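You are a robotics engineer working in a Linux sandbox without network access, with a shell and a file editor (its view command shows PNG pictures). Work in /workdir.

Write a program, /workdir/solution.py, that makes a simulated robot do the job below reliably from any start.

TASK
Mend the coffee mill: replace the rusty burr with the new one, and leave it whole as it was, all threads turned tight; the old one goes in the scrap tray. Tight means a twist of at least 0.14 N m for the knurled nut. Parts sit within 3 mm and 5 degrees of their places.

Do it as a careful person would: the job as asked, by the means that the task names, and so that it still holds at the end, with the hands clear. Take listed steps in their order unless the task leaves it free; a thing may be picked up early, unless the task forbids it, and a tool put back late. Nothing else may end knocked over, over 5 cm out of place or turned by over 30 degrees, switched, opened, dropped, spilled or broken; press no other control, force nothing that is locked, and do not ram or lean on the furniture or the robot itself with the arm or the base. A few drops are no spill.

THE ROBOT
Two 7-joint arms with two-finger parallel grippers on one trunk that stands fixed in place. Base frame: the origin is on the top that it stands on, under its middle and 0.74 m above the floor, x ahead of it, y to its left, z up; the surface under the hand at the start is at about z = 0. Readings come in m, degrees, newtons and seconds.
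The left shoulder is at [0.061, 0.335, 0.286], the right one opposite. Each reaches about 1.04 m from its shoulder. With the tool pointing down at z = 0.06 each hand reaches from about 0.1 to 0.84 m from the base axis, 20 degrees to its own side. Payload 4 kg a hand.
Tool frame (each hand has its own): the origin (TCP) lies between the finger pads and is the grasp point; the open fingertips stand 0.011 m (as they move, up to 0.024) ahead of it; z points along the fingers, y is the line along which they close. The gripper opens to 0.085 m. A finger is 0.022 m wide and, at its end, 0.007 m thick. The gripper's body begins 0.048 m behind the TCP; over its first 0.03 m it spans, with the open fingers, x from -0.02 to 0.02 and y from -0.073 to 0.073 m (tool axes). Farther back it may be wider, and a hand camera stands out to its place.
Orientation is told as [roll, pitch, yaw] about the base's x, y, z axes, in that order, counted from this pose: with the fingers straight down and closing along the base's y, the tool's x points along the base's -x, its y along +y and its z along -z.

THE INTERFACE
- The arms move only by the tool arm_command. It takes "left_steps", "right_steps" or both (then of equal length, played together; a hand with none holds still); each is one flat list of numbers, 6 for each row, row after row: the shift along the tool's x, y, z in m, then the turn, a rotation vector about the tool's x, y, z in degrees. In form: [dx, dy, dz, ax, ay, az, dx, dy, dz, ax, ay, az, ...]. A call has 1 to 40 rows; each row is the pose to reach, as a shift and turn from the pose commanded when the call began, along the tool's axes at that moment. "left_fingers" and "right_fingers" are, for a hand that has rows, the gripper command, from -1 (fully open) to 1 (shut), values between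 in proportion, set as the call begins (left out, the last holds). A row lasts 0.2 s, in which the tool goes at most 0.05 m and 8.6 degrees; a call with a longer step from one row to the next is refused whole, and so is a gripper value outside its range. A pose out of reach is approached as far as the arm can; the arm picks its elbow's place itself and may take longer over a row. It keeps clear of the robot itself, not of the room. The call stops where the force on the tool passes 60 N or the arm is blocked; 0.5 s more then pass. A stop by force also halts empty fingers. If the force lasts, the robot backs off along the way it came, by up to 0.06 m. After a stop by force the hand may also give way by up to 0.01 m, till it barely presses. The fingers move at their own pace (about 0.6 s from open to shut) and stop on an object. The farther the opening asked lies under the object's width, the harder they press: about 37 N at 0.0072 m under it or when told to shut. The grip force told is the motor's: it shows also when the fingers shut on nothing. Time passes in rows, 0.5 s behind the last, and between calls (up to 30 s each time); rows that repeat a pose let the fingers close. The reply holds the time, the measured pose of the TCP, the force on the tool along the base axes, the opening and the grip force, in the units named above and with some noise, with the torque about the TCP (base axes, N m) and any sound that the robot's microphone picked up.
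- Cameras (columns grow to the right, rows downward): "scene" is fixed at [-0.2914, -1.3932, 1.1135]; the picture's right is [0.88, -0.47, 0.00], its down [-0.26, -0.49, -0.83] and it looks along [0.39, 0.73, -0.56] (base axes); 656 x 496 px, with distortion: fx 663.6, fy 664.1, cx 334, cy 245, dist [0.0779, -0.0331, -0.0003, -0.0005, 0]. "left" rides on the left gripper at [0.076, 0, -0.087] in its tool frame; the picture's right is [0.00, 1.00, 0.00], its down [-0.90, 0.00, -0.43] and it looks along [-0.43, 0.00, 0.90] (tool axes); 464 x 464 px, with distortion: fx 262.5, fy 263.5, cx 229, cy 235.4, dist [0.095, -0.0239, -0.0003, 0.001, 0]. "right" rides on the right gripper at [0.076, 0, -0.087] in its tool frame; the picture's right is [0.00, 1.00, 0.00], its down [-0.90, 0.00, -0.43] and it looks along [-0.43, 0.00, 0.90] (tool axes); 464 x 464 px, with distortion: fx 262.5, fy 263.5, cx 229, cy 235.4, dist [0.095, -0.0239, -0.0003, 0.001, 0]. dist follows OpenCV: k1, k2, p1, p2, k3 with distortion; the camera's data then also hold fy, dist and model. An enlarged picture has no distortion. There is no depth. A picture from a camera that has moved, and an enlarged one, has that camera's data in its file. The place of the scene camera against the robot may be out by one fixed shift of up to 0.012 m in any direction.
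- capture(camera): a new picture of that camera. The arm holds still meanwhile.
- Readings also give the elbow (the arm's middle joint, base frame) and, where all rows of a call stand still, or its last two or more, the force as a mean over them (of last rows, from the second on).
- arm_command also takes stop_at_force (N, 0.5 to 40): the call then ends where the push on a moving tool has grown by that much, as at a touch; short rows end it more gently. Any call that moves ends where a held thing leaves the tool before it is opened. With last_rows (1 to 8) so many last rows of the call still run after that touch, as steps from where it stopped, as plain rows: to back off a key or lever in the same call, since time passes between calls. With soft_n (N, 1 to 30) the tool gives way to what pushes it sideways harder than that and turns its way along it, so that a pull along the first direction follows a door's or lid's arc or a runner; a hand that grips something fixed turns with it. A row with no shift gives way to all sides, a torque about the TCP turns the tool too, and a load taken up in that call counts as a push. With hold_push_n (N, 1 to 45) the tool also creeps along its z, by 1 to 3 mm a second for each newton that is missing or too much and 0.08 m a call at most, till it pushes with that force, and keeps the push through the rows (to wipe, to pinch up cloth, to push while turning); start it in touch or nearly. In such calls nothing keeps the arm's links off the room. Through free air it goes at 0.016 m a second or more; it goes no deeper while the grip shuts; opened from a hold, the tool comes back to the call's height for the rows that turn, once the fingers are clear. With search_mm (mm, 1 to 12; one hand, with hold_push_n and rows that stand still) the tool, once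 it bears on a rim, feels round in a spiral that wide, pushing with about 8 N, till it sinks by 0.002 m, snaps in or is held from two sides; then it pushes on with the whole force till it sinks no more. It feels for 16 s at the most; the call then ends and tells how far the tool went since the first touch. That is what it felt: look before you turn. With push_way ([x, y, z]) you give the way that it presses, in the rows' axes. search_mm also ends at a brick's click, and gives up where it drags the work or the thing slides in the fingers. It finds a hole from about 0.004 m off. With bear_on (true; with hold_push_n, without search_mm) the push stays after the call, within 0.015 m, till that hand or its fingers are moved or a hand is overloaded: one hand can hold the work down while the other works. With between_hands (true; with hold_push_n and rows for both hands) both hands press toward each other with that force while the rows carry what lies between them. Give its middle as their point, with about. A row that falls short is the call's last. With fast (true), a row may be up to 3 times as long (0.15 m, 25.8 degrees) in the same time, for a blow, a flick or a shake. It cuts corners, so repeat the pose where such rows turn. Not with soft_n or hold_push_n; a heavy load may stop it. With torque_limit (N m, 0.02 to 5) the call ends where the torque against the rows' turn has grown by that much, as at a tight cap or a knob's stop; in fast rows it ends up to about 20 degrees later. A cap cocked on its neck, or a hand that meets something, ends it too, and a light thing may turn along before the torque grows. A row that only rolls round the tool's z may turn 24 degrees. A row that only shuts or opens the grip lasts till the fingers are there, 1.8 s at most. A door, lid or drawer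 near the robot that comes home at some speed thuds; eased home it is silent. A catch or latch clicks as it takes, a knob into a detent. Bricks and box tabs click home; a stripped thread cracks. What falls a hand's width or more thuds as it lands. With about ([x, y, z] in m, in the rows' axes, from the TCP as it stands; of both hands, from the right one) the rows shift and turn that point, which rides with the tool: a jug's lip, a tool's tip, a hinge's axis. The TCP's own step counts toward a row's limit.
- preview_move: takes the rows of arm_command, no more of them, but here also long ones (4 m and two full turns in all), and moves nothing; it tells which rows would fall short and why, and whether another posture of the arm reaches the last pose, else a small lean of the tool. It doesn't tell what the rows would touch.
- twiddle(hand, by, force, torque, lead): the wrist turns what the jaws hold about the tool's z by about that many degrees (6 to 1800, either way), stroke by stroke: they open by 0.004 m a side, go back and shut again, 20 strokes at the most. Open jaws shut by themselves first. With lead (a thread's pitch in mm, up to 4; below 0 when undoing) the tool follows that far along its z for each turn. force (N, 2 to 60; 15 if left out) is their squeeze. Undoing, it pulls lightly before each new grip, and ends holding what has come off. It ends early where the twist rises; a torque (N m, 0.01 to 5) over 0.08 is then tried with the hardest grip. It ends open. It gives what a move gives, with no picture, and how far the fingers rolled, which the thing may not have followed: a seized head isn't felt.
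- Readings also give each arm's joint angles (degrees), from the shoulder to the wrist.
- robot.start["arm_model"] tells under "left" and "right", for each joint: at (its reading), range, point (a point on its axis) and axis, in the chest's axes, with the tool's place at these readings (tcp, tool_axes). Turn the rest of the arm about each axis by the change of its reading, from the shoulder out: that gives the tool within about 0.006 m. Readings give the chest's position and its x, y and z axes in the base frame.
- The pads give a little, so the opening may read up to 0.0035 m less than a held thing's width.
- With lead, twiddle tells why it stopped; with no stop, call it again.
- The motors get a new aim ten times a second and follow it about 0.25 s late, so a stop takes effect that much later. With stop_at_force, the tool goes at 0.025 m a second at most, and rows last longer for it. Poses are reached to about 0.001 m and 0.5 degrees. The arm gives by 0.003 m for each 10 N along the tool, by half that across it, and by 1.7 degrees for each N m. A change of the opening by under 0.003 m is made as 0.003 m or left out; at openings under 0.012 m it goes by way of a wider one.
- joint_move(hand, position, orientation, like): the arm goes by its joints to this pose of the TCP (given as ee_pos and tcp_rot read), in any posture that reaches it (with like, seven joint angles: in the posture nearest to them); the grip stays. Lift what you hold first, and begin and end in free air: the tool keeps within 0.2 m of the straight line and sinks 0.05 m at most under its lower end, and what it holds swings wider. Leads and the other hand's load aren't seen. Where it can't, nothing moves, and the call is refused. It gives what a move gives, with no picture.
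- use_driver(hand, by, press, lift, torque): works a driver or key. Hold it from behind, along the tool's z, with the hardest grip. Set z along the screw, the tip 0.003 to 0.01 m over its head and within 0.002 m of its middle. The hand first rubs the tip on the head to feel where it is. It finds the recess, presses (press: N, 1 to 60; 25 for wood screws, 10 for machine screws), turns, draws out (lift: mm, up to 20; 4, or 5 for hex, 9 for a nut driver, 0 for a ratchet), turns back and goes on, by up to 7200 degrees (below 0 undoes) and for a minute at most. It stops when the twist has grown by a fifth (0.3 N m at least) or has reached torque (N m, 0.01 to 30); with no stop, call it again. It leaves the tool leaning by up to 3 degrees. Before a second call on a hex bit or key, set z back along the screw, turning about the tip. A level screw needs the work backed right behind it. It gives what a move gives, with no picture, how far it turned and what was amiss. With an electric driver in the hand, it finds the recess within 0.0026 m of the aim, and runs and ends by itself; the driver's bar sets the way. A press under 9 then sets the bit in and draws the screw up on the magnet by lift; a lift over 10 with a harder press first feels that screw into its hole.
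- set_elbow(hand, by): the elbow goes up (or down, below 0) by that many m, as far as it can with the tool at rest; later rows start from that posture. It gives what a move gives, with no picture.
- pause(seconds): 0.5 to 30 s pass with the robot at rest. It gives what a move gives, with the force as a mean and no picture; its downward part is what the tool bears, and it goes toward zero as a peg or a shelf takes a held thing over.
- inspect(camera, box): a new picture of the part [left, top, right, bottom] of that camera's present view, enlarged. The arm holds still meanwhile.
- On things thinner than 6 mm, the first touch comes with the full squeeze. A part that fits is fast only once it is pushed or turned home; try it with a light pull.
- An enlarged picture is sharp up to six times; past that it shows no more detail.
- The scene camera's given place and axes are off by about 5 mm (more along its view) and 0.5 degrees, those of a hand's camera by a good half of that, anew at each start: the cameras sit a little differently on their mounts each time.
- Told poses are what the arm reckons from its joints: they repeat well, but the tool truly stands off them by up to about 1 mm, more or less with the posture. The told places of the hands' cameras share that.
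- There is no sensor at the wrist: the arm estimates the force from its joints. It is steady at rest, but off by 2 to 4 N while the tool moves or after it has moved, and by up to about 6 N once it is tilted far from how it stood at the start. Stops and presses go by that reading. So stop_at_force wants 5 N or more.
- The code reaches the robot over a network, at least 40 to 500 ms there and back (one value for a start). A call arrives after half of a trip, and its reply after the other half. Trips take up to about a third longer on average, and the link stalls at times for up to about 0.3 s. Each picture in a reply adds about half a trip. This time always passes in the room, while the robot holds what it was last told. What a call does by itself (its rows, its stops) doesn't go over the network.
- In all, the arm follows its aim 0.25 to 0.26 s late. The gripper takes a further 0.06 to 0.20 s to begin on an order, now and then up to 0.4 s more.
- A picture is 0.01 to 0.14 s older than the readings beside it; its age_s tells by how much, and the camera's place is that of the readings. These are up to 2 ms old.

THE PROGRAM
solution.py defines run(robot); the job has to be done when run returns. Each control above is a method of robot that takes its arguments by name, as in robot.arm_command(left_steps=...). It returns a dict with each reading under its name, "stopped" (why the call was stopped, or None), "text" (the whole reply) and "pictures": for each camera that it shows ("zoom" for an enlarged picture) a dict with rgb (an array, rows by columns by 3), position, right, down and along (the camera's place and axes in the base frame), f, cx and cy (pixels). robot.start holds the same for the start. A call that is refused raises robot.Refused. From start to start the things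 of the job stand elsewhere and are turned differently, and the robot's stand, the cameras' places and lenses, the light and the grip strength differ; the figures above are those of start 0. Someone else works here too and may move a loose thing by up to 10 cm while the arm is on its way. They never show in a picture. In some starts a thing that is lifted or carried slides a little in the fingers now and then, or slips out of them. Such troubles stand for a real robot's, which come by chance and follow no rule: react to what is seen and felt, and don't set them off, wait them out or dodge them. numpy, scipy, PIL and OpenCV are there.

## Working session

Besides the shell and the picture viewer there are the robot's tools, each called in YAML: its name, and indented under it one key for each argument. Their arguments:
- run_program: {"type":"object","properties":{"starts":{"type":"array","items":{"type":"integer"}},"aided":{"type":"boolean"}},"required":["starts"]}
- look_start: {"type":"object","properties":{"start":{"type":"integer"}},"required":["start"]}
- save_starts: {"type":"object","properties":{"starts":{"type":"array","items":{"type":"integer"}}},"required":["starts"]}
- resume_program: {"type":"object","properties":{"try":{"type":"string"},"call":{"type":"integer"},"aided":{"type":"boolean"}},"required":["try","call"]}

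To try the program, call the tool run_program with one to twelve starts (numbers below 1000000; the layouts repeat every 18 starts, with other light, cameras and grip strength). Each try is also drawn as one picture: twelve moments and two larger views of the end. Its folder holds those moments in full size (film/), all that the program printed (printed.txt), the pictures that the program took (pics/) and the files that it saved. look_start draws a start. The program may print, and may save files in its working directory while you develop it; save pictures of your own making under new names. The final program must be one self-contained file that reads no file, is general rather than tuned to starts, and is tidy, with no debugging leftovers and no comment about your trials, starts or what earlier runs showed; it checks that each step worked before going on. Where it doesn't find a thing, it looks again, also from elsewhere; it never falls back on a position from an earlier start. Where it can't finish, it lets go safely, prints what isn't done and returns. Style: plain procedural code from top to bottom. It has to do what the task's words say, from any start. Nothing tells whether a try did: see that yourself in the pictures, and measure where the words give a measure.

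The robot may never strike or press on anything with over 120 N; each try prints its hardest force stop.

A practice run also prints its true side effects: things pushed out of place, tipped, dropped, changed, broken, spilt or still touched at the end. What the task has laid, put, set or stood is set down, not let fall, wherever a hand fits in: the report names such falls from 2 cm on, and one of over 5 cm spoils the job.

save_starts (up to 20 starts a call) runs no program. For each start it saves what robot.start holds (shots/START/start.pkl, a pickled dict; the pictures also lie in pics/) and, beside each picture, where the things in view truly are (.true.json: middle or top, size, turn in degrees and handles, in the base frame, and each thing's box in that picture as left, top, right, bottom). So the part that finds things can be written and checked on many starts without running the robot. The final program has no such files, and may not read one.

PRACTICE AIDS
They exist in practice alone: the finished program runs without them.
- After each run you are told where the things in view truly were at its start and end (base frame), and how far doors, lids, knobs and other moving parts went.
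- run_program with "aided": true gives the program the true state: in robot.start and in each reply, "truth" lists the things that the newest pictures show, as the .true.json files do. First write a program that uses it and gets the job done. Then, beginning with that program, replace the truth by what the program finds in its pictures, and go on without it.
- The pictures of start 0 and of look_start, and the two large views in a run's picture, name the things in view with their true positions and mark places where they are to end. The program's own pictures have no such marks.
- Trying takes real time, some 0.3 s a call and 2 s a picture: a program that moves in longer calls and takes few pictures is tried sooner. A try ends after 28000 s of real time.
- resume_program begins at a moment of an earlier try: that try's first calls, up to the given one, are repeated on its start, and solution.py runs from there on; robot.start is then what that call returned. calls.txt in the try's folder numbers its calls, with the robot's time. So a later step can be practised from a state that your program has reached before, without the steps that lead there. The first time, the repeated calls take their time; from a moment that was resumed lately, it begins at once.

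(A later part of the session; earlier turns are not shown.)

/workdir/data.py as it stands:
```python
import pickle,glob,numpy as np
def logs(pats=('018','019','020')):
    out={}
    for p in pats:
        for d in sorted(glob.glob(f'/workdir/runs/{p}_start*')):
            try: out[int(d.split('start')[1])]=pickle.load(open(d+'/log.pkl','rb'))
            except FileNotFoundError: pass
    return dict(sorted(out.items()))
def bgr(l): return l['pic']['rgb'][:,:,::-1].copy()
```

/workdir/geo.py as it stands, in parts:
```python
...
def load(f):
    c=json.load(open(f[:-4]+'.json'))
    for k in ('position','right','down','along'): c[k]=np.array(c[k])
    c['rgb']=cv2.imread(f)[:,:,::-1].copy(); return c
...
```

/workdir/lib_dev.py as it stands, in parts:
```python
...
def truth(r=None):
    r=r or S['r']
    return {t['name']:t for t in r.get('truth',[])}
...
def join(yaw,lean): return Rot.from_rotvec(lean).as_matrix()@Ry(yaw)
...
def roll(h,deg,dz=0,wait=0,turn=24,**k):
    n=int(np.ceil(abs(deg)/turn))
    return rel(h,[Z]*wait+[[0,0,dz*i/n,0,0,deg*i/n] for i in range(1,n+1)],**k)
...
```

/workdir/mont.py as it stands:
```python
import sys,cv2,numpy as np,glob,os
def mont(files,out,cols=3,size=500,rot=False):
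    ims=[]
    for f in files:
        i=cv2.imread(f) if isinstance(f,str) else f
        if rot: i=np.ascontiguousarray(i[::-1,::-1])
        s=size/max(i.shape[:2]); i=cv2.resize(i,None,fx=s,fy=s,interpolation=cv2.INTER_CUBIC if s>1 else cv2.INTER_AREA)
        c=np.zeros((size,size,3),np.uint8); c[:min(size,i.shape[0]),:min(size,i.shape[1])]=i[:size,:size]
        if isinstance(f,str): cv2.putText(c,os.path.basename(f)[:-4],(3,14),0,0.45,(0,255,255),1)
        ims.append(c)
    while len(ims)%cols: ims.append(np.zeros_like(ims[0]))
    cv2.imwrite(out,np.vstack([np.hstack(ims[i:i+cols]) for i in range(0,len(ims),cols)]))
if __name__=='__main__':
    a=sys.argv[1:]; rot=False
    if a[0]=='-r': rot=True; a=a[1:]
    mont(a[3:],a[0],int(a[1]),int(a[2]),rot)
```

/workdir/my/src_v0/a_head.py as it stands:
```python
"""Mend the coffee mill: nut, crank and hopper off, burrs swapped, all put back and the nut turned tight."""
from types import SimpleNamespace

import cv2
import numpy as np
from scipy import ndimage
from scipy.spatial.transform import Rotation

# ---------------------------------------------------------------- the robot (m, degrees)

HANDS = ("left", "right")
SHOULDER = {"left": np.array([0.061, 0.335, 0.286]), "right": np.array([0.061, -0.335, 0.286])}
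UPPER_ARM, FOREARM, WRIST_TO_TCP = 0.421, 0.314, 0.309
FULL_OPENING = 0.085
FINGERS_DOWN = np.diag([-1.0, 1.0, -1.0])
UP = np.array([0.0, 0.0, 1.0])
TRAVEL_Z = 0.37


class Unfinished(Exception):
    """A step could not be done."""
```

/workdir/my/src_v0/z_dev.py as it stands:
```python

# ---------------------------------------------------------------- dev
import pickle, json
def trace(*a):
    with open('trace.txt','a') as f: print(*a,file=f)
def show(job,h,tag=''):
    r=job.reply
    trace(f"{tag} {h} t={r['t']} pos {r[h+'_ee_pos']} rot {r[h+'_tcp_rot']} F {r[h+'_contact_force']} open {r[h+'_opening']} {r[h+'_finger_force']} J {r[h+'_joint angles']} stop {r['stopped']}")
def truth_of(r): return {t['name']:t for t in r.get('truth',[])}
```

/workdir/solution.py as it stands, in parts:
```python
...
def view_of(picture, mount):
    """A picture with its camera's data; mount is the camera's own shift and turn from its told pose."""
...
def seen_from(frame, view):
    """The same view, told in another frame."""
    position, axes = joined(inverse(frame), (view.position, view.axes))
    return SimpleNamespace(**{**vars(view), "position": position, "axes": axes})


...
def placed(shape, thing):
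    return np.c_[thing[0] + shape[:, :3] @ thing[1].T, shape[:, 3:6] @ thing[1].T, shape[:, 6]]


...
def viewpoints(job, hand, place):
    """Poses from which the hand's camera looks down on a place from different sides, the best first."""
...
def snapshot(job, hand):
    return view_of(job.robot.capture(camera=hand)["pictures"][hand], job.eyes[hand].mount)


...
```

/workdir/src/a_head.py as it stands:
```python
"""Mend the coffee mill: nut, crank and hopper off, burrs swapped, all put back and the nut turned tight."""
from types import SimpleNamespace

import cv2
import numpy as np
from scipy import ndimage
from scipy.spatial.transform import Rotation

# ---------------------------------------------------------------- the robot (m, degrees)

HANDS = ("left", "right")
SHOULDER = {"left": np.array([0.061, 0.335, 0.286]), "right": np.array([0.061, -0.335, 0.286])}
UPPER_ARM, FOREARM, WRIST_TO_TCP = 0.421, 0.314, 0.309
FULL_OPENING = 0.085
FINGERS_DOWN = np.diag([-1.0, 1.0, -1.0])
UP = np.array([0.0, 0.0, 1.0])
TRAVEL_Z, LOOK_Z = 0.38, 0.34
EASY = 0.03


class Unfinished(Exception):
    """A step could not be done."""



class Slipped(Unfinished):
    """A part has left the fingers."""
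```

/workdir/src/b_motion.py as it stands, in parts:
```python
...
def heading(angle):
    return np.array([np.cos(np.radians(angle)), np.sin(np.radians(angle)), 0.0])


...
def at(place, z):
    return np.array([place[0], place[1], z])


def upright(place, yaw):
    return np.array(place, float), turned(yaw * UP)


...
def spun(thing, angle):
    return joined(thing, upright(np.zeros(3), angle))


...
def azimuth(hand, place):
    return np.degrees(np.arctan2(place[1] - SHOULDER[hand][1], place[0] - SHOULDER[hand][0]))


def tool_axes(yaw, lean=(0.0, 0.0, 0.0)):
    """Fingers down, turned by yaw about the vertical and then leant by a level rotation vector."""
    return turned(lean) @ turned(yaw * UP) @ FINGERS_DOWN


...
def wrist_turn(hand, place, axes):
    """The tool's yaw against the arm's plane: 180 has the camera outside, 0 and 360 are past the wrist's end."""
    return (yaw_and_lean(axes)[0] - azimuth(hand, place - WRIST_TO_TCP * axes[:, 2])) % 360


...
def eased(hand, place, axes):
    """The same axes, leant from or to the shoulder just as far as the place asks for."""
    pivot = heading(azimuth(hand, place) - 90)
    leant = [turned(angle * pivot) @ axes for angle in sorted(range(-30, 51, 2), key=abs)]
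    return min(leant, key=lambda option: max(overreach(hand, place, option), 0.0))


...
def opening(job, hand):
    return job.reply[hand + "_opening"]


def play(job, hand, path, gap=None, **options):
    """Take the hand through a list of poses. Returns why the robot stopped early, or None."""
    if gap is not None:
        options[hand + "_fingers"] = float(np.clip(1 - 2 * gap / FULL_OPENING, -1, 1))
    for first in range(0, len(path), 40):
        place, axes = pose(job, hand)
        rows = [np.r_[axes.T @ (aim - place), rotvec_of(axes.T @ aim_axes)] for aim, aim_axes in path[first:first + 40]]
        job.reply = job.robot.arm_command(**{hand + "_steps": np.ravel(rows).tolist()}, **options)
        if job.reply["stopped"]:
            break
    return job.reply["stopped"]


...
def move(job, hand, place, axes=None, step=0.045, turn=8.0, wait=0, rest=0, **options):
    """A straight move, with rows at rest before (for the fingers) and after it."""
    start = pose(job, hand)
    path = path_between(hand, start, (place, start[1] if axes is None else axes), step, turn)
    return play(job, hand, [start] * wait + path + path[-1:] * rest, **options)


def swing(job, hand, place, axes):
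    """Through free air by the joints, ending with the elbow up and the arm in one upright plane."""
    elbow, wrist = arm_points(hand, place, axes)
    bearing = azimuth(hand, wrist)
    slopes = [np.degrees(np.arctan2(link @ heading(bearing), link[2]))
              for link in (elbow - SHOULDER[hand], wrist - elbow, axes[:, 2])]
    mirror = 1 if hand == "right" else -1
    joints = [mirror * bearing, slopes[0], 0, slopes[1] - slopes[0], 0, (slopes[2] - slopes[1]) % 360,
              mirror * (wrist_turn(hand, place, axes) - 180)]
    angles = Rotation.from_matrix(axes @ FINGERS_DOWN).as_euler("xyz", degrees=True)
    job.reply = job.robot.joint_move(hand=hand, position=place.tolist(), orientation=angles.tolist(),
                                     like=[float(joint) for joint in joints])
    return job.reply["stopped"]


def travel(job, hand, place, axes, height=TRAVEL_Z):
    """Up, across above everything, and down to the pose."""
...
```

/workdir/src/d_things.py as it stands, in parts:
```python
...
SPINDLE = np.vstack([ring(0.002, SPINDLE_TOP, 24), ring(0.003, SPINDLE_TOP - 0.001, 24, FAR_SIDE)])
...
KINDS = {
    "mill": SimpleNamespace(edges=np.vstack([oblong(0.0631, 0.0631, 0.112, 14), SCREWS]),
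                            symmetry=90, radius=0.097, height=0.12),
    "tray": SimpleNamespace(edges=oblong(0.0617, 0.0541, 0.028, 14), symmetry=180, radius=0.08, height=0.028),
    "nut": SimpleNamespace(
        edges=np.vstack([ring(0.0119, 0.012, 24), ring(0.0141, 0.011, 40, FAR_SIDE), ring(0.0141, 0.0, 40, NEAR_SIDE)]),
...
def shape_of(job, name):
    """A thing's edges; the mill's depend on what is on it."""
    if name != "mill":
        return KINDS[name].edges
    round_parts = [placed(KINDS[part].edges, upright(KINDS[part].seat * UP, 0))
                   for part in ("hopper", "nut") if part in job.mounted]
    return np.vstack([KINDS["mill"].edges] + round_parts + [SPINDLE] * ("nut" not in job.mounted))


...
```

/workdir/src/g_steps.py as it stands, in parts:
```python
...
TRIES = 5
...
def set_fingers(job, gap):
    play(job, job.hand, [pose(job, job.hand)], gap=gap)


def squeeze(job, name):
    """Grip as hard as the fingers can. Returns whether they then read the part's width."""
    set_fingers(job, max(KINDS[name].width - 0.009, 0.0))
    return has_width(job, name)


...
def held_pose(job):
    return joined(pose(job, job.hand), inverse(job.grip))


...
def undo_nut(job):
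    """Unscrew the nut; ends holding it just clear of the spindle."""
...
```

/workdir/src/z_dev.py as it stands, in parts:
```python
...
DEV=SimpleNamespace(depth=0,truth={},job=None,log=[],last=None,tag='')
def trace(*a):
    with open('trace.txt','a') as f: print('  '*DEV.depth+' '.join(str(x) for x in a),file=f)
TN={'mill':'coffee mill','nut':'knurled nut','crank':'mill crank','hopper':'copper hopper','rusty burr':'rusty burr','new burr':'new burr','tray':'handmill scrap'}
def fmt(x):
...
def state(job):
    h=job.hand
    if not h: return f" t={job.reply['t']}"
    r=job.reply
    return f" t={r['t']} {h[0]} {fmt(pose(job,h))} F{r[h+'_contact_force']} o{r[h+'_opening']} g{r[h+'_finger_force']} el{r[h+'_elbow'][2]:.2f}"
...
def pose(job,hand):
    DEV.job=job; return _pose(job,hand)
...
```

```bash
cd /workdir && cat src/g_steps.py src/z_dev.py dv.py
```

```text
# ---------------------------------------------------------------- taking and placing

TRIES = 5
FINGER_PLAY = 0.018


def set_fingers(job, gap):
    play(job, job.hand, [pose(job, job.hand)], gap=gap)


def squeeze(job, name):
    """Grip as hard as the fingers can. Returns whether they then read the part's width."""
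    set_fingers(job, max(KINDS[name].width - 0.009, 0.0))
    return has_width(job, name)


def has_width(job, name):
    return abs(opening(job, job.hand) - KINDS[name].width) < 0.003


def rise(job, height, step=0.02):
    move(job, job.hand, *raised(pose(job, job.hand), height), step=step)


def lower(job, tool, step=0.005):
    """Gently down to a pose, unless the hand is held up twice at one height. Returns the height that is left."""
    for _ in range(TRIES):
        before = pose(job, job.hand)[0][2]
        if not move(job, job.hand, *tool, step=step, stop_at_force=8) or before - pose(job, job.hand)[0][2] < 0.002:
            break
    return pose(job, job.hand)[0][2] - tool[0][2]


def reach_for(job, name, grip):
    """Bring the open fingers round a part, looking on the way. Returns False if it has moved or they are held up."""
    hand, kind = job.hand, KINDS[name]
    place, axes = joined(job.things[name], grip)
    travel(job, hand, at(place, LOOK_Z), eased(hand, at(place, LOOK_Z), axes))
    if not find(job, name):
        return False
    place, axes = joined(job.things[name], grip)
    top = 0.222 if name in job.mounted else job.things[name][0][2] + kind.height
    move(job, hand, at(place, top + 0.055), axes, gap=kind.width + FINGER_PLAY, rest=1)
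    if not find(job, name):
        return False
    tool = joined(job.things[name], grip)
    move(job, hand, at(tool[0], top + 0.03), tool[1])
    return lower(job, tool) < 0.003


def grasp(job, name, target=None, symmetry=0):
    """Close the fingers on a part where it stands."""
    for _ in range(TRIES):
        hand, job.grip = best_grip(job, name, target, symmetry)
        take_turn(job, hand)
        if reach_for(job, name, job.grip):
            if squeeze(job, name):
                job.held = name
                return
            set_fingers(job, KINDS[name].width + FINGER_PLAY)
    raise Unfinished(f"the {name} could not be gripped")


def held_pose(job):
    return joined(pose(job, job.hand), inverse(job.grip))


def check_hold(job):
    """See that the part is still in the fingers, and how it sits there now."""
    name, expected = job.held, held_pose(job)
    if not has_width(job, name):
        raise Slipped(f"the {name} slipped out of the fingers")
    shape = KINDS[name].edges
    view = seen_from(expected, close_up(job, job.hand, shape, expected, 0.008))
    thing, share = fitted([view], shape, upright(np.zeros(3), 0), (0.003, 0.003, 0.003, 3, 3, 3 * bool(KINDS[name].symmetry) + 0.01),
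                          (0.003, 0.0015, 0.0008))
    if share > FOUND and (np.linalg.norm(thing[0]) > 0.0025 or tilt_of(thing) > 4):
        job.grip = joined(inverse(thing), job.grip)


def lift(job):
    """Draw the held part straight up into free air."""
    name = job.held
    check_hold(job)
    rise(job, clear_height(name, job.things[name]), step=0.01)
    job.mounted.discard(name)
    check_hold(job)


def carry_over(job, thing, z):
    """Bring the held part's foot to a height above a pose."""
    tool = joined((at(thing[0], z), thing[1]), job.grip)
    travel(job, job.hand, tool[0], eased(job.hand, *tool))


def release(job, height):
    """Let go of the held part and go straight up from it."""
    name = job.held
    thing = held_pose(job)
    job.things[name], job.held = upright(at(thing[0], height), yaw_of(thing)), None
    set_fingers(job, KINDS[name].width + FINGER_PLAY)
    rise(job, 0.065)


def set_down(job, target):
    """Stand the held part at a pose below the hand, and see that it stands."""
    name = job.held
    move(job, job.hand, *joined(raised(target, 0.05), job.grip))
    check_hold(job)
    move(job, job.hand, *joined(raised(target, 0.012), job.grip), step=0.015)
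    if lower(job, joined(raised(target, -0.001), job.grip), step=0.003) > 0.006:
        raise Unfinished(f"the {name} was held up above the table")
    release(job, target[0][2])
    find(job, name)


def park(job):
    """Stand the held part on a place of the table that is seen to be bare."""
    kind = KINDS[job.held]
    for _ in range(TRIES):
        target = parking_place(job)
        carry_over(job, target, LOOK_Z - kind.grip[2])
        view = snapshot(job, job.hand)
        footprint = placed(kind.edges * (1, 1, 0, 1, 1, 1, 1), target)[None, :, :3]
        if sampled(bare_table(view), pixels(view, footprint)).mean() > 0.6:
            return set_down(job, target)
        cells = level_grid(CHART_MIDDLE, CHART_REACH, CHART_CELL, 0)
        job.bare &= np.linalg.norm(cells - target[0], axis=-1) > 0.03
    raise Unfinished(f"no bare place was found for the {job.held}")


def feel_in(job):
    """Let the robot feel round for the hole with the held part."""
    tool = pose(job, job.hand)
    play(job, job.hand, [tool] * 3, hold_push_n=8, search_mm=3, push_way=(-tool[1][2]).tolist())


def put_on(job, symmetry, home):
    """Set the held part on the mill, with its foot at the height home."""
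    name, kind = job.held, KINDS[job.held]
    for _ in range(TRIES):
        carry_over(job, best_turn(job, seat_of(job, name), symmetry), SPINDLE_TOP + 0.055)
        if not find(job, "new burr" if name == "crank" else "mill"):
            continue
        check_hold(job)
        seat = best_turn(job, seat_of(job, name), symmetry)
        if name == "crank":
            seat = spun(seat, wrapped(yaw_of(job.things["new burr"]) - yaw_of(seat), 90))
        tool = joined((at(seat[0], home), seat[1]), job.grip)
        move(job, job.hand, *raised(tool, SPINDLE_TOP + 0.006 - home), step=0.02, rest=1)
        lower(job, raised(tool, min(kind.entry + 0.004, SPINDLE_TOP + 0.005) - home))
        entered = raised(tool, max(kind.entry - 0.008 - home, 0))
        if lower(job, entered, step=0.002) > 0.002:
            feel_in(job)
            tool = at(pose(job, job.hand)[0], tool[0][2]), tool[1]
        if held_pose(job)[0][2] < kind.entry - 0.002 and lower(job, raised(tool, -0.001)) < 0.003:
            check_hold(job)
            if held_pose(job)[0][2] < home + 0.0025:
                job.mounted.add(name)
                return
        rise(job, SPINDLE_TOP + 0.015 - held_pose(job)[0][2], step=0.01)
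    raise Unfinished(f"the {name} did not go on")


# ---------------------------------------------------------------- the nut

STROKE = 220


def take_nut(job, turn, z):
    """Grip the nut on the spindle anew, with the wrist turned from its middle."""
    axis = at(job.things["mill"][0], z)
    move(job, job.hand, axis, tool_axes(azimuth(job.hand, axis) + 180 + turn), gap=KINDS["nut"].width + 0.012, wait=3)
    if not squeeze(job, "nut"):
        raise Unfinished("the nut is not between the fingers")


def stroke(job, angle, foot, **options):
    """One stroke on the nut, whose foot is at about that height; an angle above 0 undoes it."""
    z = foot + KINDS["nut"].grip[2]
    take_nut(job, -angle / 2, z)
    axis = at(job.things["mill"][0], z + THREAD_PITCH * angle / 360)
    return move(job, job.hand, axis, tool_axes(azimuth(job.hand, axis) + 180 + angle / 2), **options)


def mean_twist(job):
    """Turn the nut on in small steps; once it is home the pads slide round it. Returns the mean twist that takes."""
    take_nut(job, 30, KINDS["nut"].seat + KINDS["nut"].grip[2])
    twists = []
    for _ in range(20):
        job.reply = job.robot.arm_command(**{job.hand + "_steps": [0, 0, 0, 0, 0, 3]})
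        twists.append(job.reply[job.hand + "_wrist_torque"][2])
    return np.mean(twists)


def undo_nut(job):
    """Unscrew the nut; ends holding it just clear of the spindle."""
    nut, turns = KINDS["nut"], 0.0
    grasp(job, "nut")
    job.held = None
    for enough in THREAD_TURNS + np.array([0.4, 1.6, 2.8, 4.0]):
        while turns < enough:
            stroke(job, STROKE, nut.seat + THREAD_PITCH * min(turns, THREAD_TURNS - 0.4))
            turns += STROKE / 360
        job.held, job.things["nut"] = "nut", held_pose(job)
        rise(job, 0.008, step=0.002)
        if height_of(job, "nut", held_pose(job)) - height_of(job, "mill", job.things["mill"]) > SPINDLE_TOP + 0.001:
            return
        rise(job, -0.008, step=0.002)
        job.held = None
    raise Unfinished("the nut does not come off")


def do_up_nut(job):
    """Screw the nut, which sits on the start of its thread, down and tight."""
    nut, turns = KINDS["nut"], 0.0
    job.held = None
    while turns < 2 * THREAD_TURNS:
        foot = nut.seat + THREAD_PITCH * max(THREAD_TURNS - turns, 0)
        stopped = stroke(job, -STROKE, foot, **({"hold_push_n": 5} if turns < 1.5 else {"torque_limit": 0.2}))
        turns += STROKE / 360
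        if (stopped and turns > THREAD_TURNS - 2) or turns > THREAD_TURNS + 0.5:
            twist = mean_twist(job)
            if twist > TIGHT + 0.03:
                set_fingers(job, nut.width + FINGER_PLAY)
                rise(job, 0.05)
                job.things["nut"] = seat_of(job, "nut")
                return twist
    raise Unfinished("the nut did not get tight")


# ---------------------------------------------------------------- the job

def take_off(job, name):
    if name == "nut":
        undo_nut(job)
    else:
        grasp(job, name)
    lift(job)
    park(job)


def scrap_rusty_burr(job):
    grasp(job, "rusty burr", raised(job.things["tray"], TRAY_FLOOR))
    lift(job)
    for _ in range(TRIES):
        carry_over(job, best_turn(job, raised(job.things["tray"], TRAY_FLOOR), 0), 0.24)
        if find(job, "tray"):
            return set_down(job, best_turn(job, raised(job.things["tray"], TRAY_FLOOR), 0))
    raise Unfinished("the tray does not stay in its place")


def put_back(job, name):
    kind = KINDS[name]
    symmetry = {"nut": 0, "new burr": 90}.get(name, 360)
    grasp(job, name, seat_of(job, name), symmetry)
    lift(job)
    put_on(job, symmetry, kind.seat + THREAD_PITCH * THREAD_TURNS * (name == "nut"))
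    if name == "nut":
        job.twist = do_up_nut(job)
        return
    if name == "crank":
        move(job, job.hand, *joined(spun(held_pose(job), wrapped(yaw_of(seat_of(job, name)) - yaw_of(held_pose(job)))), job.grip), turn=4)
    release(job, kind.seat)
    find(job, name)


def check_mill(job):
    """Look the whole mill over from above."""
    travel(job, job.hand, *viewpoints(job, job.hand, job.things["mill"][0])[0], height=LOOK_Z)
    find(job, "mill")


def stand_back(job):
    travel(job, job.hand, *survey_pose(job.hand, *SURVEY[-1]))


def run(robot):
    job = SimpleNamespace(robot=robot, reply=robot.start, hand=None, held=None, grip=None, gaps=None, things={},
                          mounted={"nut", "crank", "hopper", "rusty burr"}, calibrated=set(), eyes={}, overviews=[])
    for hand in HANDS:
        job.eyes[hand] = seen_from(pose(job, hand), view_of(robot.start["pictures"][hand], np.zeros(6)))
    steps = [("find the things", find_things)]
    steps += [(f"take off the {name}", take_off, name) for name in ("nut", "crank", "hopper")]
    steps += [("put the rusty burr in the scrap tray", scrap_rusty_burr)]
    steps += [(f"put on the {name}", put_back, name) for name in ("new burr", "hopper", "crank", "nut")]
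    steps += [("check the mill", check_mill), ("take the hand away", stand_back)]
    for index, (_, step, *arguments) in enumerate(steps):
        try:
            step(job, *arguments)
        except (Unfinished, robot.Refused) as trouble:
            print(f"Stopped: {trouble}. Not done: {'; '.join(step[0] for step in steps[index:])}.")
            return
    print(f"The mill is mended; its nut took a twist of {job.twist:.2f} N m.")


# ---------------------------------------------------------------- dev
import pickle, traceback, time
DEV=SimpleNamespace(depth=0,truth={},job=None,log=[],last=None,tag='')
def trace(*a):
    with open('trace.txt','a') as f: print('  '*DEV.depth+' '.join(str(x) for x in a),file=f)
TN={'mill':'coffee mill','nut':'knurled nut','crank':'mill crank','hopper':'copper hopper','rusty burr':'rusty burr','new burr':'new burr','tray':'handmill scrap'}
def fmt(x):
    if isinstance(x,tuple) and len(x)==2 and isinstance(x[1],np.ndarray) and x[1].shape==(3,3):
        if x[1][2,2]<0:
            y,l=yaw_and_lean(x[1]); return f"T({x[0][0]*1e3:.1f},{x[0][1]*1e3:.1f},{x[0][2]*1e3:.1f} y{y:.0f} l{np.linalg.norm(l):.1f})"
        return f"P({x[0][0]*1e3:.1f},{x[0][1]*1e3:.1f},{x[0][2]*1e3:.1f} y{yaw_of(x):.1f} t{tilt_of(x):.1f})"
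    if isinstance(x,(tuple,list)): return '['+' '.join(fmt(y) for y in x)+']'
    if isinstance(x,np.ndarray): return str(np.round(x,3).tolist()) if x.size<8 else 'arr'
    if isinstance(x,(float,np.floating)): return f"{x:.4f}"
    if isinstance(x,SimpleNamespace): return ''
    return str(x)[:110]
def tru(name):
    t=DEV.truth.get(TN.get(name))
    if not t: return ''
    c=t.get('centre',t.get('top')); return f" | true {c[0]*1e3:.0f},{c[1]*1e3:.0f} z{t.get('foot_top_z')} y{t.get('yaw')} t{t.get('tilt')}"
def state(job):
    h=job.hand
    if not h: return f" t={job.reply['t']}"
    r=job.reply
    return f" t={r['t']} {h[0]} {fmt(pose(job,h))} F{r[h+'_contact_force']} o{r[h+'_opening']} g{r[h+'_finger_force']} el{r[h+'_elbow'][2]:.2f}"
def wrap(name,head=False,st=True,truth=False):
    f=globals()[name]
    def g(*a,**k):
        if head: trace('>',name,fmt(a[1:])); DEV.depth+=1
        if name in('closer_look','height_of','check_hold','calibrate'): DEV.tag=(name,)+tuple(x for x in a[1:] if isinstance(x,str))
        try: r=f(*a,**k)
        except Exception as e:
            if not isinstance(e,Unfinished) and not hasattr(e,'shown'): e.shown=1; trace(traceback.format_exc())
            trace('!',name,repr(e)); raise
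        finally:
            if head: DEV.depth-=1
        job=DEV.job
        nm=[x for x in a[1:] if isinstance(x,str) and x in TN]+[job.held or ('mill' if name=='calibrate' else 'nut')]
        trace('<' if head else '.',name,'' if head else fmt(a[1:]),'->',fmt(r),state(job) if st else '',tru(nm[0]) if truth else '')
        return r
    globals()[name]=g
for n in ('find_things','take_off','scrap_rusty_burr','put_back','check_mill','grasp','put_on','park','identify','do_up_nut','undo_nut'): wrap(n,True)
for n in ('lower','feel_in','stroke','mean_twist','squeeze','release','travel'): wrap(n)
for n in ('closer_look','height_of','calibrate','check_hold'): wrap(n,st=False,truth=True)
for n in ('best_grip','parking_place'): wrap(n,st=False)
_fitted=fitted
def fitted(views,shape,thing,slack,windows,mount_slack=None):
    r=_fitted(views,shape,thing,slack,windows,mount_slack)
    if DEV.tag and DEV.tag[0] in('check_hold','calibrate'): trace('  fit',fmt(r),np.round(rotvec_of(r[0][1]),1),np.round(views[0].mount*[1e3,1e3,1e3,1,1,1],1) if mount_slack else '')
    return r
_play=play
def play(job,hand,path,gap=None,**o):
    r=_play(job,hand,path,gap,**o)
    if r: trace('  stop:',r[:150])
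    return r
class Spy:
    def __init__(s,robot): s.r=robot; s.start=robot.start; s.Refused=robot.Refused
    def __getattr__(s,n):
        def call(**k):
            r=getattr(s.r,n)(**k)
            for key in r:
                if 'sound' in key or 'heard' in key: trace('  SOUND',key,r[key])
            if r.get('pictures'):
                T={t['name']:t for t in r.get('truth',[])}; DEV.truth.update(T); job=DEV.job; h=k['camera']
                p=dict(list(r['pictures'].values())[0]); p['rgb']=cv2.imencode('.png',np.asarray(p['rgb'],np.uint8))[1]
                DEV.log.append(dict(n=len(DEV.log),call=n,tag=DEV.tag,hand=h,pic=p,pose=pose(job,h),opening=opening(job,h),mount=job.eyes[h].mount.copy(),truth={a:b for a,b in T.items() if a in TN.values()},things=dict(job.things),held=job.held,grip=job.grip,mounted=set(job.mounted),t=job.reply['t']))
                trace(f'  #{len(DEV.log)-1}',n)
            return r
        return call
_pose=pose
def pose(job,hand):
    DEV.job=job; return _pose(job,hand)
_run=run
def run(robot):
    t0=time.process_time()
    try: _run(Spy(robot))
    finally:
        pickle.dump(DEV.log,open('log.pkl','wb')); trace('cpu',time.process_time()-t0)
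import sys,glob,pickle
src=''.join(open(f).read() for f in sorted(glob.glob('/workdir/src/[a-y]_*.py')))
exec(compile(src,'sol','exec'))
from data import *
import mont
def V(l):
    p=dict(l['pic'])
    if p['rgb'].ndim<3: p['rgb']=cv2.imdecode(p['rgb'],1)
    return view_of(p,np.array(l.get('mount',np.zeros(6))))
def LOG(run): return pickle.load(open(f'/workdir/runs/{run}/log.pkl','rb'))
def img(l,label=None):
    im=np.ascontiguousarray(V(l).rgb[:,:,::-1].astype(np.uint8)); cv2.putText(im,label or f"#{l.get('n')}",(3,20),0,0.7,(0,255,255),2); return im
def draw(v,shape,thing,window=None,scale=1,label=''):
    im=cv2.resize(np.clip(v.rgb[:,:,::-1],0,255).astype(np.uint8),None,fx=scale,fy=scale,interpolation=cv2.INTER_CUBIC)
    P,_,o,w=edge_offsets(v,shape,thing,window or 0.001); good=(w>0.5)&(abs(o)<0.4*(window or 0.001))
    for (u,w),g in zip((pixels(v,P)+0.5)*scale-0.5,good): cv2.circle(im,(int(u*16),int(w*16)),24,(0,255,0) if g else (255,0,255),-1,cv2.LINE_AA,4)
    cv2.putText(im,label,(3,18),0,0.6,(0,255,255),2); return im
```

```bash
cd /workdir && ls runs/ | tail -8; ls runs/021_start0; cat runs/021_start0/printed.txt; grep -v '#[0-9]' runs/021_start0/trace.txt | cut -c1-215 | tail -45; tail -12 runs/021_start0/calls.txt | cut -c1-250
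```

```text
019_start6
019_start7
019_start9
020_start15
020_start16
020_start17
021_start0
021_start5
calls.txt
film
film.png
log.pkl
pics
printed.txt
solution.py
trace.txt
Stopped: the right hand did not get to [ 0.309 -0.002  0.326]: stopped in row 4 (right hand): the held thing left the tool; the commanded pose is now the measured one. Not done: put on the new burr; put on the hopper; put on the crank; put on the nut; check the mill; take the hand away.
    . closer_look [right hopper P(129.6,60.7,0.0 y-179.9 t0.0)] -> [P(130.8,61.1,0.0 y-179.9 t0.0) 0.8241]   | true 129,61 z[0.0, 0.063] y-179.0 t0
  < park  -> None  t=341.6 r T(129.6,111.2,136.6 y-180 l11.4) F[0.3, 0.7, -1.5] o0.0228 g0.0 el0.62 
< take_off  -> None  t=341.6 r T(129.6,111.2,136.6 y-180 l11.4) F[0.3, 0.7, -1.5] o0.0228 g0.0 el0.62 
> scrap_rusty_burr []
  > grasp [rusty burr P(791.0,-130.3,4.0 y-9.8 t0.0)]
    . best_grip [rusty burr P(791.0,-130.3,4.0 y-9.8 t0.0) 0] -> [right T(0.0,0.0,65.0 y-20 l16.0)]  
    . travel [right [0.309, -0.0, 0.34] arr] -> None  t=349.6 r T(309.3,0.0,341.0 y-131 l16.0) F[0.6, -1.8, 2.1] o0.0228 g0.1 el0.71 
    . closer_look [right mill P(309.4,-0.1,0.0 y-20.7 t0.0)] -> [P(309.2,-1.7,0.0 y-21.1 t0.0) 0.8289]   | true 307,-2 z[0.0, 0.206] y-111.0 t0
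    . closer_look [right rusty burr P(309.2,-1.7,113.0 y-111.6 t0.0)] -> [P(309.2,-2.2,113.0 y-109.7 t0.0) 0.6682]   | true 308,-2 z[0.113, 0.195] y-111.0 t0
    . closer_look [right mill P(309.2,-1.7,0.0 y-21.1 t0.0)] -> [P(309.4,-1.5,0.0 y-21.1 t0.0) 0.7826]   | true 307,-2 z[0.0, 0.206] y-111.0 t0
    . closer_look [right rusty burr P(309.4,-2.0,113.0 y-109.7 t0.0)] -> [P(309.4,-2.1,113.0 y-112.9 t0.0) 0.6530]   | true 308,-2 z[0.113, 0.195] y-111.0 t0
    . lower [T(309.4,-2.1,178.0 y-133 l16.0)] -> 0.0005  t=356.7 r T(309.6,-2.0,178.5 y-133 l16.0) F[1.2, -0.4, 3.5] o0.0368 g0.1 el0.69 
    . squeeze [rusty burr] -> True  t=357.9 r T(308.9,-1.7,178.3 y-133 l16.0) F[-2.2, 1.2, 2.1] o0.0176 g27.1 el0.69 
  < grasp  -> None  t=357.9 r T(308.9,-1.7,178.3 y-133 l16.0) F[-2.2, 1.2, 2.1] o0.0176 g27.1 el0.69 
    fit [P(0.0,-0.3,0.8 y0.1 t1.2) 0.4932] [-1.2  0.   0.1] 
  . check_hold [] -> None   | true 308,-2 z[0.113, 0.195] y-111.0 t0
    fit [P(-0.7,0.5,-0.2 y0.0 t0.9) 0.6611] [-0.3  0.8  0. ] 
  . check_hold [] -> None   | true 308,-3 z[0.221, 0.303] y-110.0 t1
  . travel [right [0.791, -0.13, 0.305] arr] -> None  t=366.9 r T(791.4,-130.4,305.7 y-170 l23.9) F[1.4, -0.7, -0.6] o0.0176 g27.1 el0.56 
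  . closer_look [right tray P(791.0,-130.3,0.0 y-9.8 t0.0)] -> [P(791.3,-130.1,0.0 y-9.8 t0.0) 0.5282]   | true 790,-130 zNone y-10.0 tNone
    fit [P(-0.6,0.1,-0.4 y0.2 t0.9) 0.6422] [-0.   0.9  0.2] 
  . check_hold [] -> None   | true 789,-130 z[0.054, 0.137] y-147.0 t1
  . lower [T(791.3,-130.1,68.0 y-170 l16.0)] -> 0.0014  t=373.5 r T(791.4,-130.3,69.4 y-170 l15.7) F[0.2, 0.6, 3.4] o0.0176 g27.1 el0.47 
  . release [0.0040] -> None  t=376.2 r T(790.3,-130.7,132.9 y-170 l15.6) F[1.2, 0.4, -1.2] o0.0372 g0.1 el0.49 
  . closer_look [right rusty burr P(791.0,-130.3,4.0 y-149.9 t0.0)] -> [P(791.5,-130.2,4.0 y-144.5 t0.0) 0.7498]   | true 790,-130 z[0.004, 0.086] y-148.0 t0
< scrap_rusty_burr  -> None  t=376.2 r T(790.3,-130.7,132.9 y-170 l15.6) F[1.2, 0.4, -1.2] o0.0372 g0.1 el0.49 
> put_back [new burr]
  > grasp [new burr P(309.4,-1.5,113.0 y-111.6 t0.0) 90]
    . best_grip [new burr P(309.4,-1.5,113.0 y-111.6 t0.0) 90] -> [right T(0.0,0.0,65.0 y-110 l0.0)]  
    . travel [right [0.201, 0.155, 0.34] arr] -> None  t=383.0 r T(200.5,154.8,341.1 y-93 l0.3) F[0.4, -0.7, 0.7] o0.0372 g0.0 el0.66 
    . closer_look [right new burr P(200.9,154.9,0.0 y17.0 t0.0)] -> [P(201.0,155.2,0.0 y16.8 t0.0) 0.8617]   | true 200,155 z[0.0, 0.082] y-74.0 t0
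    . closer_look [right new burr P(201.0,155.2,0.0 y16.8 t0.0)] -> [P(201.0,155.0,0.0 y15.2 t0.0) 0.8180]   | true 200,155 z[0.0, 0.082] y-74.0 t0
    . lower [T(201.0,155.0,65.0 y-95 l0.0)] -> -0.0003  t=388.8 r T(201.2,154.9,64.7 y-95 l0.1) F[0.1, 0.2, 1.2] o0.0372 g0.1 el0.60 
    . squeeze [new burr] -> True  t=390.0 r T(201.0,154.8,64.6 y-95 l0.2) F[-0.8, -0.2, 3.3] o0.0176 g25.7 el0.60 
  < grasp  -> None  t=390.0 r T(201.0,154.8,64.6 y-95 l0.2) F[-0.8, -0.2, 3.3] o0.0176 g25.7 el0.60 
    fit [P(0.9,-0.1,0.4 y0.4 t0.8) 0.6688] [0.2 0.7 0.4] 
  . check_hold [] -> None   | true 201,155 z[0.0, 0.082] y-73.0 t1
    fit [P(0.9,0.4,0.3 y0.3 t0.8) 0.7273] [0.5 0.6 0.3] 
  . check_hold [] -> None   | true 201,156 z[0.05, 0.132] y-73.0 t1
  > put_on [90 0.1130]
      stop: stopped in row 4 (right hand): the held thing left the tool; the commanded pose is now the measured one
    ! travel Unfinished('the right hand did not get to [ 0.309 -0.002  0.326]: stopped in row 4 (right hand): the held thing left the tool; the commanded pose is now the measured one')
    ! put_on Unfinished('the right hand did not get to [ 0.309 -0.002  0.326]: stopped in row 4 (right hand): the held thing left the tool; the commanded pose is now the measured one')
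  ! put_back Unfinished('the right hand did not get to [ 0.309 -0.002  0.326]: stopped in row 4 (right hand): the held thing left the tool; the commanded pose is now the measured one')
cpu 13.000515551
177 382.1 s joint_move
178 383.0 s arm_command
179 383.1 s inspect
180 385.1 s arm_command
181 385.2 s inspect
182 386.2 s arm_command
183 388.8 s arm_command
184 390.0 s arm_command
185 390.2 s inspect
186 391.9 s arm_command
187 392.0 s inspect
188 393.4 s arm_command
```

```bash
cd /workdir && grep -v '#[0-9]' runs/021_start5/trace.txt | cut -c1-215 | tail -22; tail -8 runs/021_start5/calls.txt | cut -c1-250; cat shots/0/pics/*scene*.true.json | head -c 3500
```

```text
    . lower [T(563.7,688.3,25.0 y-140 l0.0)] -> 0.0005  t=326.1 l T(562.6,687.7,25.5 y-140 l0.2) F[-0.4, 0.5, -0.4] o0.0241 g31.3 el0.51 
    . release [0.0000] -> None  t=328.9 l T(563.1,688.1,90.3 y-140 l0.2) F[1.3, -0.5, -1.7] o0.0425 g0.0 el0.54 
    . closer_look [left crank P(562.5,687.6,0.0 y-140.1 t0.0)] -> [P(563.6,687.6,0.0 y-140.2 t0.0) 0.9681]   | true 531,661 z[0.0, 0.038] y-140.0 t0
  < park  -> None  t=328.9 l T(563.1,688.1,90.3 y-140 l0.2) F[1.3, -0.5, -1.7] o0.0425 g0.0 el0.54 
< take_off  -> None  t=328.9 l T(563.1,688.1,90.3 y-140 l0.2) F[1.3, -0.5, -1.7] o0.0425 g0.0 el0.54 
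> take_off [hopper]
  > grasp [hopper]
    . best_grip [hopper None 0] -> [left T(38.8,-32.6,72.5 y50 l11.5)]  
    . travel [left [0.608, 0.512, 0.34] arr] -> None  t=335.1 l T(609.1,512.5,341.7 y-158 l11.7) F[0.2, -0.4, 0.8] o0.0428 g0.0 el0.61 
    . closer_look [left mill P(627.0,464.5,0.0 y-27.4 t0.0)] -> [P(626.4,465.2,0.0 y-27.1 t0.0) 0.5141]   | true 626,466 z[0.0, 0.206] y153.0 t0
    . closer_look [left hopper P(626.4,465.2,113.0 y151.8 t0.0)] -> [P(626.8,464.9,113.0 y151.8 t0.0) 0.9268]   | true 627,466 z[0.113, 0.176] y153.0 t0
    . closer_look [left mill P(626.4,465.2,0.0 y-27.1 t0.0)] -> [P(626.7,465.4,0.0 y-26.7 t0.0) 0.5587]   | true 626,466 z[0.0, 0.206] y153.0 t0
    . closer_look [left hopper P(627.2,465.1,113.0 y152.2 t0.0)] -> [P(626.8,465.2,113.0 y152.2 t0.0) 0.8052]   | true 627,466 z[0.113, 0.176] y153.0 t0
    . lower [T(607.7,512.2,185.5 y-158 l11.5)] -> 0.0000  t=344.4 l T(607.6,512.4,185.5 y-158 l11.6) F[-0.3, 0.6, -0.4] o0.0224 g0.0 el0.60 
    . squeeze [hopper] -> True  t=345.8 l T(607.4,512.8,185.3 y-158 l11.3) F[-1.5, 0.6, 0.2] o0.0041 g34.6 el0.60 
  < grasp  -> None  t=345.8 l T(607.4,512.8,185.3 y-158 l11.3) F[-1.5, 0.6, 0.2] o0.0041 g34.6 el0.60 
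    fit [P(-0.4,0.5,-0.0 y0.0 t1.1) 0.6851] [ 0.6  1.  -0. ] 
  . check_hold [] -> None   | true 627,466 z[0.112, 0.177] y153.0 t1
    stop: stopped in row 7 (left hand): the held thing left the tool; the commanded pose is now the measured one
  ! check_hold Slipped('the hopper slipped out of the fingers')
  ! take_off Slipped('the hopper slipped out of the fingers')
cpu 9.797409923
131 338.5 s arm_command
132 338.8 s inspect
133 339.5 s inspect
134 340.7 s arm_command
135 344.4 s arm_command
136 345.8 s arm_command
137 346.1 s inspect
138 348.1 s arm_command
{"time_s": 0.0, "things": [{"name": "coffee mill", "centre": [0.306, -0.002, 0.103], "size": [0.136, 0.136, 0.206], "yaw": -112.0, "tilt": 0, "foot_top_z": [0.0, 0.206], "box": [265, 227, 310, 289]}, {"name": "grounds drawer", "centre": [0.289, 0.004, 0.044], "size": [0.088, 0.124, 0.05], "yaw": -112.0, "tilt": 0, "foot_top_z": [0.019, 0.069]}, {"name": "new burr", "centre": [0.2, 0.155, 0.041], "size": [0.044, 0.044, 0.082], "yaw": -74.0, "tilt": 0, "foot_top_z": [0.0, 0.082], "box": [219, 231, 232, 257]}, {"name": "copper hopper", "centre": [0.306, -0.002, 0.144], "size": [0.101, 0.098, 0.062], "yaw": -112.0, "tilt": 0, "foot_top_z": [0.113, 0.176], "box": [265, 212, 300, 244]}, {"name": "mill crank", "centre": [0.29, -0.043, 0.201], "size": [0.11, 0.025, 0.038], "yaw": -112.0, "tilt": 2, "foot_top_z": [0.18, 0.222], "box": [276, 216, 287, 239]}, {"name": "knurled nut", "centre": [0.306, -0.002, 0.205], "size": [0.028, 0.028, 0.018], "yaw": -112.0, "tilt": 0, "foot_top_z": [0.196, 0.214], "box": [274, 208, 286, 217]}, {"name": "rusty burr", "centre": [0.306, -0.002, 0.154], "size": [0.044, 0.044, 0.082], "yaw": -112.0, "tilt": 0, "foot_top_z": [0.113, 0.195]}, {"name": "leaflet", "centre": [0.537, -0.244, 0.133],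 "size": [0.42, 0.193, 0.265], "yaw": -85.0, "tilt": 0, "foot_top_z": [0.0, 0.265], "box": [327, 172, 483, 356]}, {"name": "stoneware weight", "centre": [0.345, 0.253, 0.013], "size": [0.056, 0.056, 0.025], "yaw": -90.0, "tilt": 0, "foot_top_z": [0.0, 0.025]}, {"name": "screw lid", "centre": [0.255, 0.325, 0.022], "size": [0.086, 0.086, 0.044], "yaw": -90.0, "tilt": 0, "foot_top_z": [0.0, 0.044], "box": [210, 209, 227, 231]}]}
```

```bash
cd /workdir && cp -r src my/src_v1 && python - <<'EOF'
import re
def sub(f,a,b,cnt=1):
    s=open(f).read(); assert a in s,(f,a); open(f,'w').write(s.replace(a,b,cnt))
sub('src/a_head.py','''"""A step could not be done."""



class''','''"""A step could not be done."""


class''')
sub('src/b_motion.py','''        if job.reply["stopped"]:
            break
    return job.reply["stopped"]
''','''        if job.reply["stopped"]:
            break
    return outcome(job)
''')
sub('src/b_motion.py','''def play(job''','''def has_width(job, name):
    return abs(opening(job, job.hand) - KINDS[name].width) < 0.003


def outcome(job):
    """Why the last move stopped early, or None. Raises Slipped if the fingers have lost their part."""
    if job.held and not has_width(job, job.held):
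        raise Slipped(f"the {job.held} slipped out of the fingers")
    return job.reply["stopped"]


def play(job''')
sub('src/b_motion.py','''like=[float(joint) for joint in joints])
    return job.reply["stopped"]''','''like=[float(joint) for joint in joints])
    return outcome(job)''')
sub('src/d_things.py','''    round_parts = [placed(KINDS[part].edges, upright(KINDS[part].seat * UP, 0))
                   for part in ("hopper", "nut") if part in job.mounted]
    return np.vstack([KINDS["mill"].edges] + round_parts + [SPINDLE] * ("nut" not in job.mounted))''','''    if "nut" not in job.mounted:
        return np.vstack([KINDS["mill"].edges, SPINDLE])
    return np.vstack([KINDS["mill"].edges] + [placed(KINDS[part].edges, upright(KINDS[part].seat * UP, 0))
                                              for part in ("hopper", "nut")])''')
g='src/g_steps.py'
sub(g,'''    set_fingers(job, max(KINDS[name].width - 0.009, 0.0))
    return has_width(job, name)


def has_width(job, name):
    return abs(opening(job, job.hand) - KINDS[name].width) < 0.003
''','''    set_fingers(job, 0.0)
    return has_width(job, name)
''')
sub(g,'''    if not has_width(job, name):
        raise Slipped(f"the {name} slipped out of the fingers")
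    shape''','''    shape''')
s=open(g).read()
a=s.index('def take_nut'); b=s.index('def mean_twist')
s=s[:a]+'''def roll(job, angle, wait=0, **options):
    """Turn the hand about its own axis alone; an angle above 0 is counterclockwise from above."""
    tool = pose(job, job.hand)
    angles = np.linspace(0, angle, int(abs(angle) / ROLL_STEP) + 2)[1:]
    return play(job, job.hand, [tool] * wait + [spun(tool, -part) for part in angles], **options)


def take_nut(job, turn, foot):
    """Grip the nut on the spindle anew, with the wrist turned from its middle."""
    nut = KINDS["nut"]
    roll(job, 180 + turn - wrist_turn(job.hand, *pose(job, job.hand)), wait=3, gap=nut.width + 0.012)
    axis = at(job.things["mill"][0], foot + nut.grip[2])
    move(job, job.hand, axis, tool_axes(azimuth(job.hand, axis) + 180 + turn))
    if not squeeze(job, "nut"):
        raise Unfinished("the nut is not between the fingers")


def stroke(job, angle, foot, **options):
    """One stroke on the nut, whose foot is at about that height; an angle above 0 undoes it."""
    take_nut(job, -angle / 2, foot)
    return roll(job, angle, **options)


'''+s[b:]
s=s.replace('STROKE = 220\n','STROKE, ROLL_STEP = 220, 13\n').replace('take_nut(job, 30, KINDS["nut"].seat + KINDS["nut"].grip[2])','take_nut(job, 30, KINDS["nut"].seat)')
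a=s.index('def run(robot)')
s=s[:a]+'''STEPS = ([("find the things", find_things)]
         + [(f"take off the {name}", take_off, name) for name in ("nut", "crank", "hopper")]
         + [("put the rusty burr in the scrap tray", scrap_rusty_burr)]
         + [(f"put on the {name}", put_back, name) for name in ("new burr", "hopper", "crank", "nut")]
         + [("check the mill", check_mill), ("take the hand away", stand_back)])


def new_job(robot):
    job = SimpleNamespace(robot=robot, reply=robot.start, hand=None, held=None, grip=None, gaps=None, things={},
                          mounted={"nut", "crank", "hopper", "rusty burr"}, calibrated=set(), eyes={}, overviews=[])
    for hand in HANDS:
        job.eyes[hand] = seen_from(pose(job, hand), view_of(robot.start["pictures"][hand], np.zeros(6)))
    return job


def do_step(job, step, *arguments):
    """Do a step; whenever a part slips out of the fingers, find it and begin the step anew."""
    for _ in range(TRIES):
        try:
            return step(job, *arguments)
        except Slipped as slip:
            print(f"{slip}; looking for it")
            recover(job)
    raise Unfinished("a part keeps slipping out of the fingers")


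def run(robot):
    job = new_job(robot)
    for index, (_, step, *arguments) in enumerate(STEPS):
        try:
            do_step(job, step, *arguments)
        except (Unfinished, robot.Refused) as trouble:
            print(f"Stopped: {trouble}. Not done: {'; '.join(step[0] for step in STEPS[index:])}.")
            return
    print(f"The mill is mended; its nut took a twist of {job.twist:.2f} N m.")
'''
s=s.replace('''    if name == "nut":
        undo_nut(job)''','''    if name not in job.mounted:
        return
    if name == "nut":
        undo_nut(job)''')
open(g,'w').write(s)

z='src/z_dev.py'
s=open(z).read()
s=s.replace("            r=getattr(s.r,n)(**k)\n","            DEV.calls+=1; r=getattr(s.r,n)(**k)\n").replace("last=None,tag=''","last=None,tag='',calls=0,states=0")
s=s.replace("_run=run\n",'''def recover(job):
    name,last,job.held=job.held,held_pose(job),None
    trace('SLIP',name,fmt(last),state(job),job.reply['stopped'])
    DEV.tag=('recover',name)
    snapshot(job,job.hand)
    set_fingers(job,0.085)
    place,axes=pose(job,job.hand)
    if place[2]<LOOK_Z: move(job,job.hand,at(place,LOOK_Z),eased(job.hand,at(place,LOOK_Z),axes))
    snapshot(job,job.hand)
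    for tool in viewpoints(job,job.hand,last[0]):
        travel(job,job.hand,*tool,height=LOOK_Z); snapshot(job,job.hand)
    t=DEV.truth[TN[name]]; print('  from',fmt(last),'to',t['centre'],t['foot_top_z'],'tilt',t['tilt'])
    if t['tilt']>6: raise Unfinished('lying')
    z=t['foot_top_z'][0]; off=0.044*(name=='crank')
    if z>0.05:
        job.mounted.add(name); job.things[name]=upright(at(job.things['mill'][0],z+0.003*(name=='crank')),t['yaw'])
    else:
        job.mounted.discard(name); job.things[name]=upright(at(np.array(t['centre'])-off*heading(t['yaw']),z),t['yaw'])
def save_state(job,label):
    d={k:v for k,v in vars(job).items() if k not in('robot','reply','overviews')}
    DEV.states+=1; pickle.dump(d,open(f'state_{DEV.calls}.pkl','wb')); trace('STATE',DEV.calls,label)
_do_step=do_step
def do_step(job,step,*a):
    save_state(job,(step.__name__,a)); return _do_step(job,step,*a)
_recover=recover
def recover(job):
    save_state(job,'recover'); return _recover(job)
import os
RESUME=None
#RESUME_HERE
if RESUME:
    def new_job(robot):
        job=SimpleNamespace(**pickle.load(open(f'/workdir/{RESUME[0]}/state_{RESUME[1]}.pkl','rb')),robot=robot,reply=robot.start,overviews=[])
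        DEV.calls=RESUME[1]; DEV.job=job
        if 'left_ee_pos' not in job.reply: DEV.calls+=1; job.reply=robot.r.pause(seconds=0.5)
        return job
    STEPS=RESUME[2](STEPS)
_run=run
''')
open(z,'w').write(s)
EOF
cat > build.sh <<'EOF'
#!/bin/bash
# ./build.sh | ./build.sh final | ./build.sh 'RESUME=(run,call,lambda S:S[k:])'
cd /workdir
if [ "$1" = final ]; then cat src/[a-y]_*.py > solution.py; else cat src/[a-z]_*.py > solution.py; 
python - "$1" <<'PY'
import sys,os
a=sys.argv[1]
if os.path.isfile(a): a=open(a).read()
s=open('solution.py').read(); open('solution.py','w').write(s.replace('#RESUME_HERE',a))
PY
fi
python -c "import ast;ast.parse(open('solution.py').read())" && wc -l solution.py
EOF
./build.sh
```

```text
1238 solution.py
```

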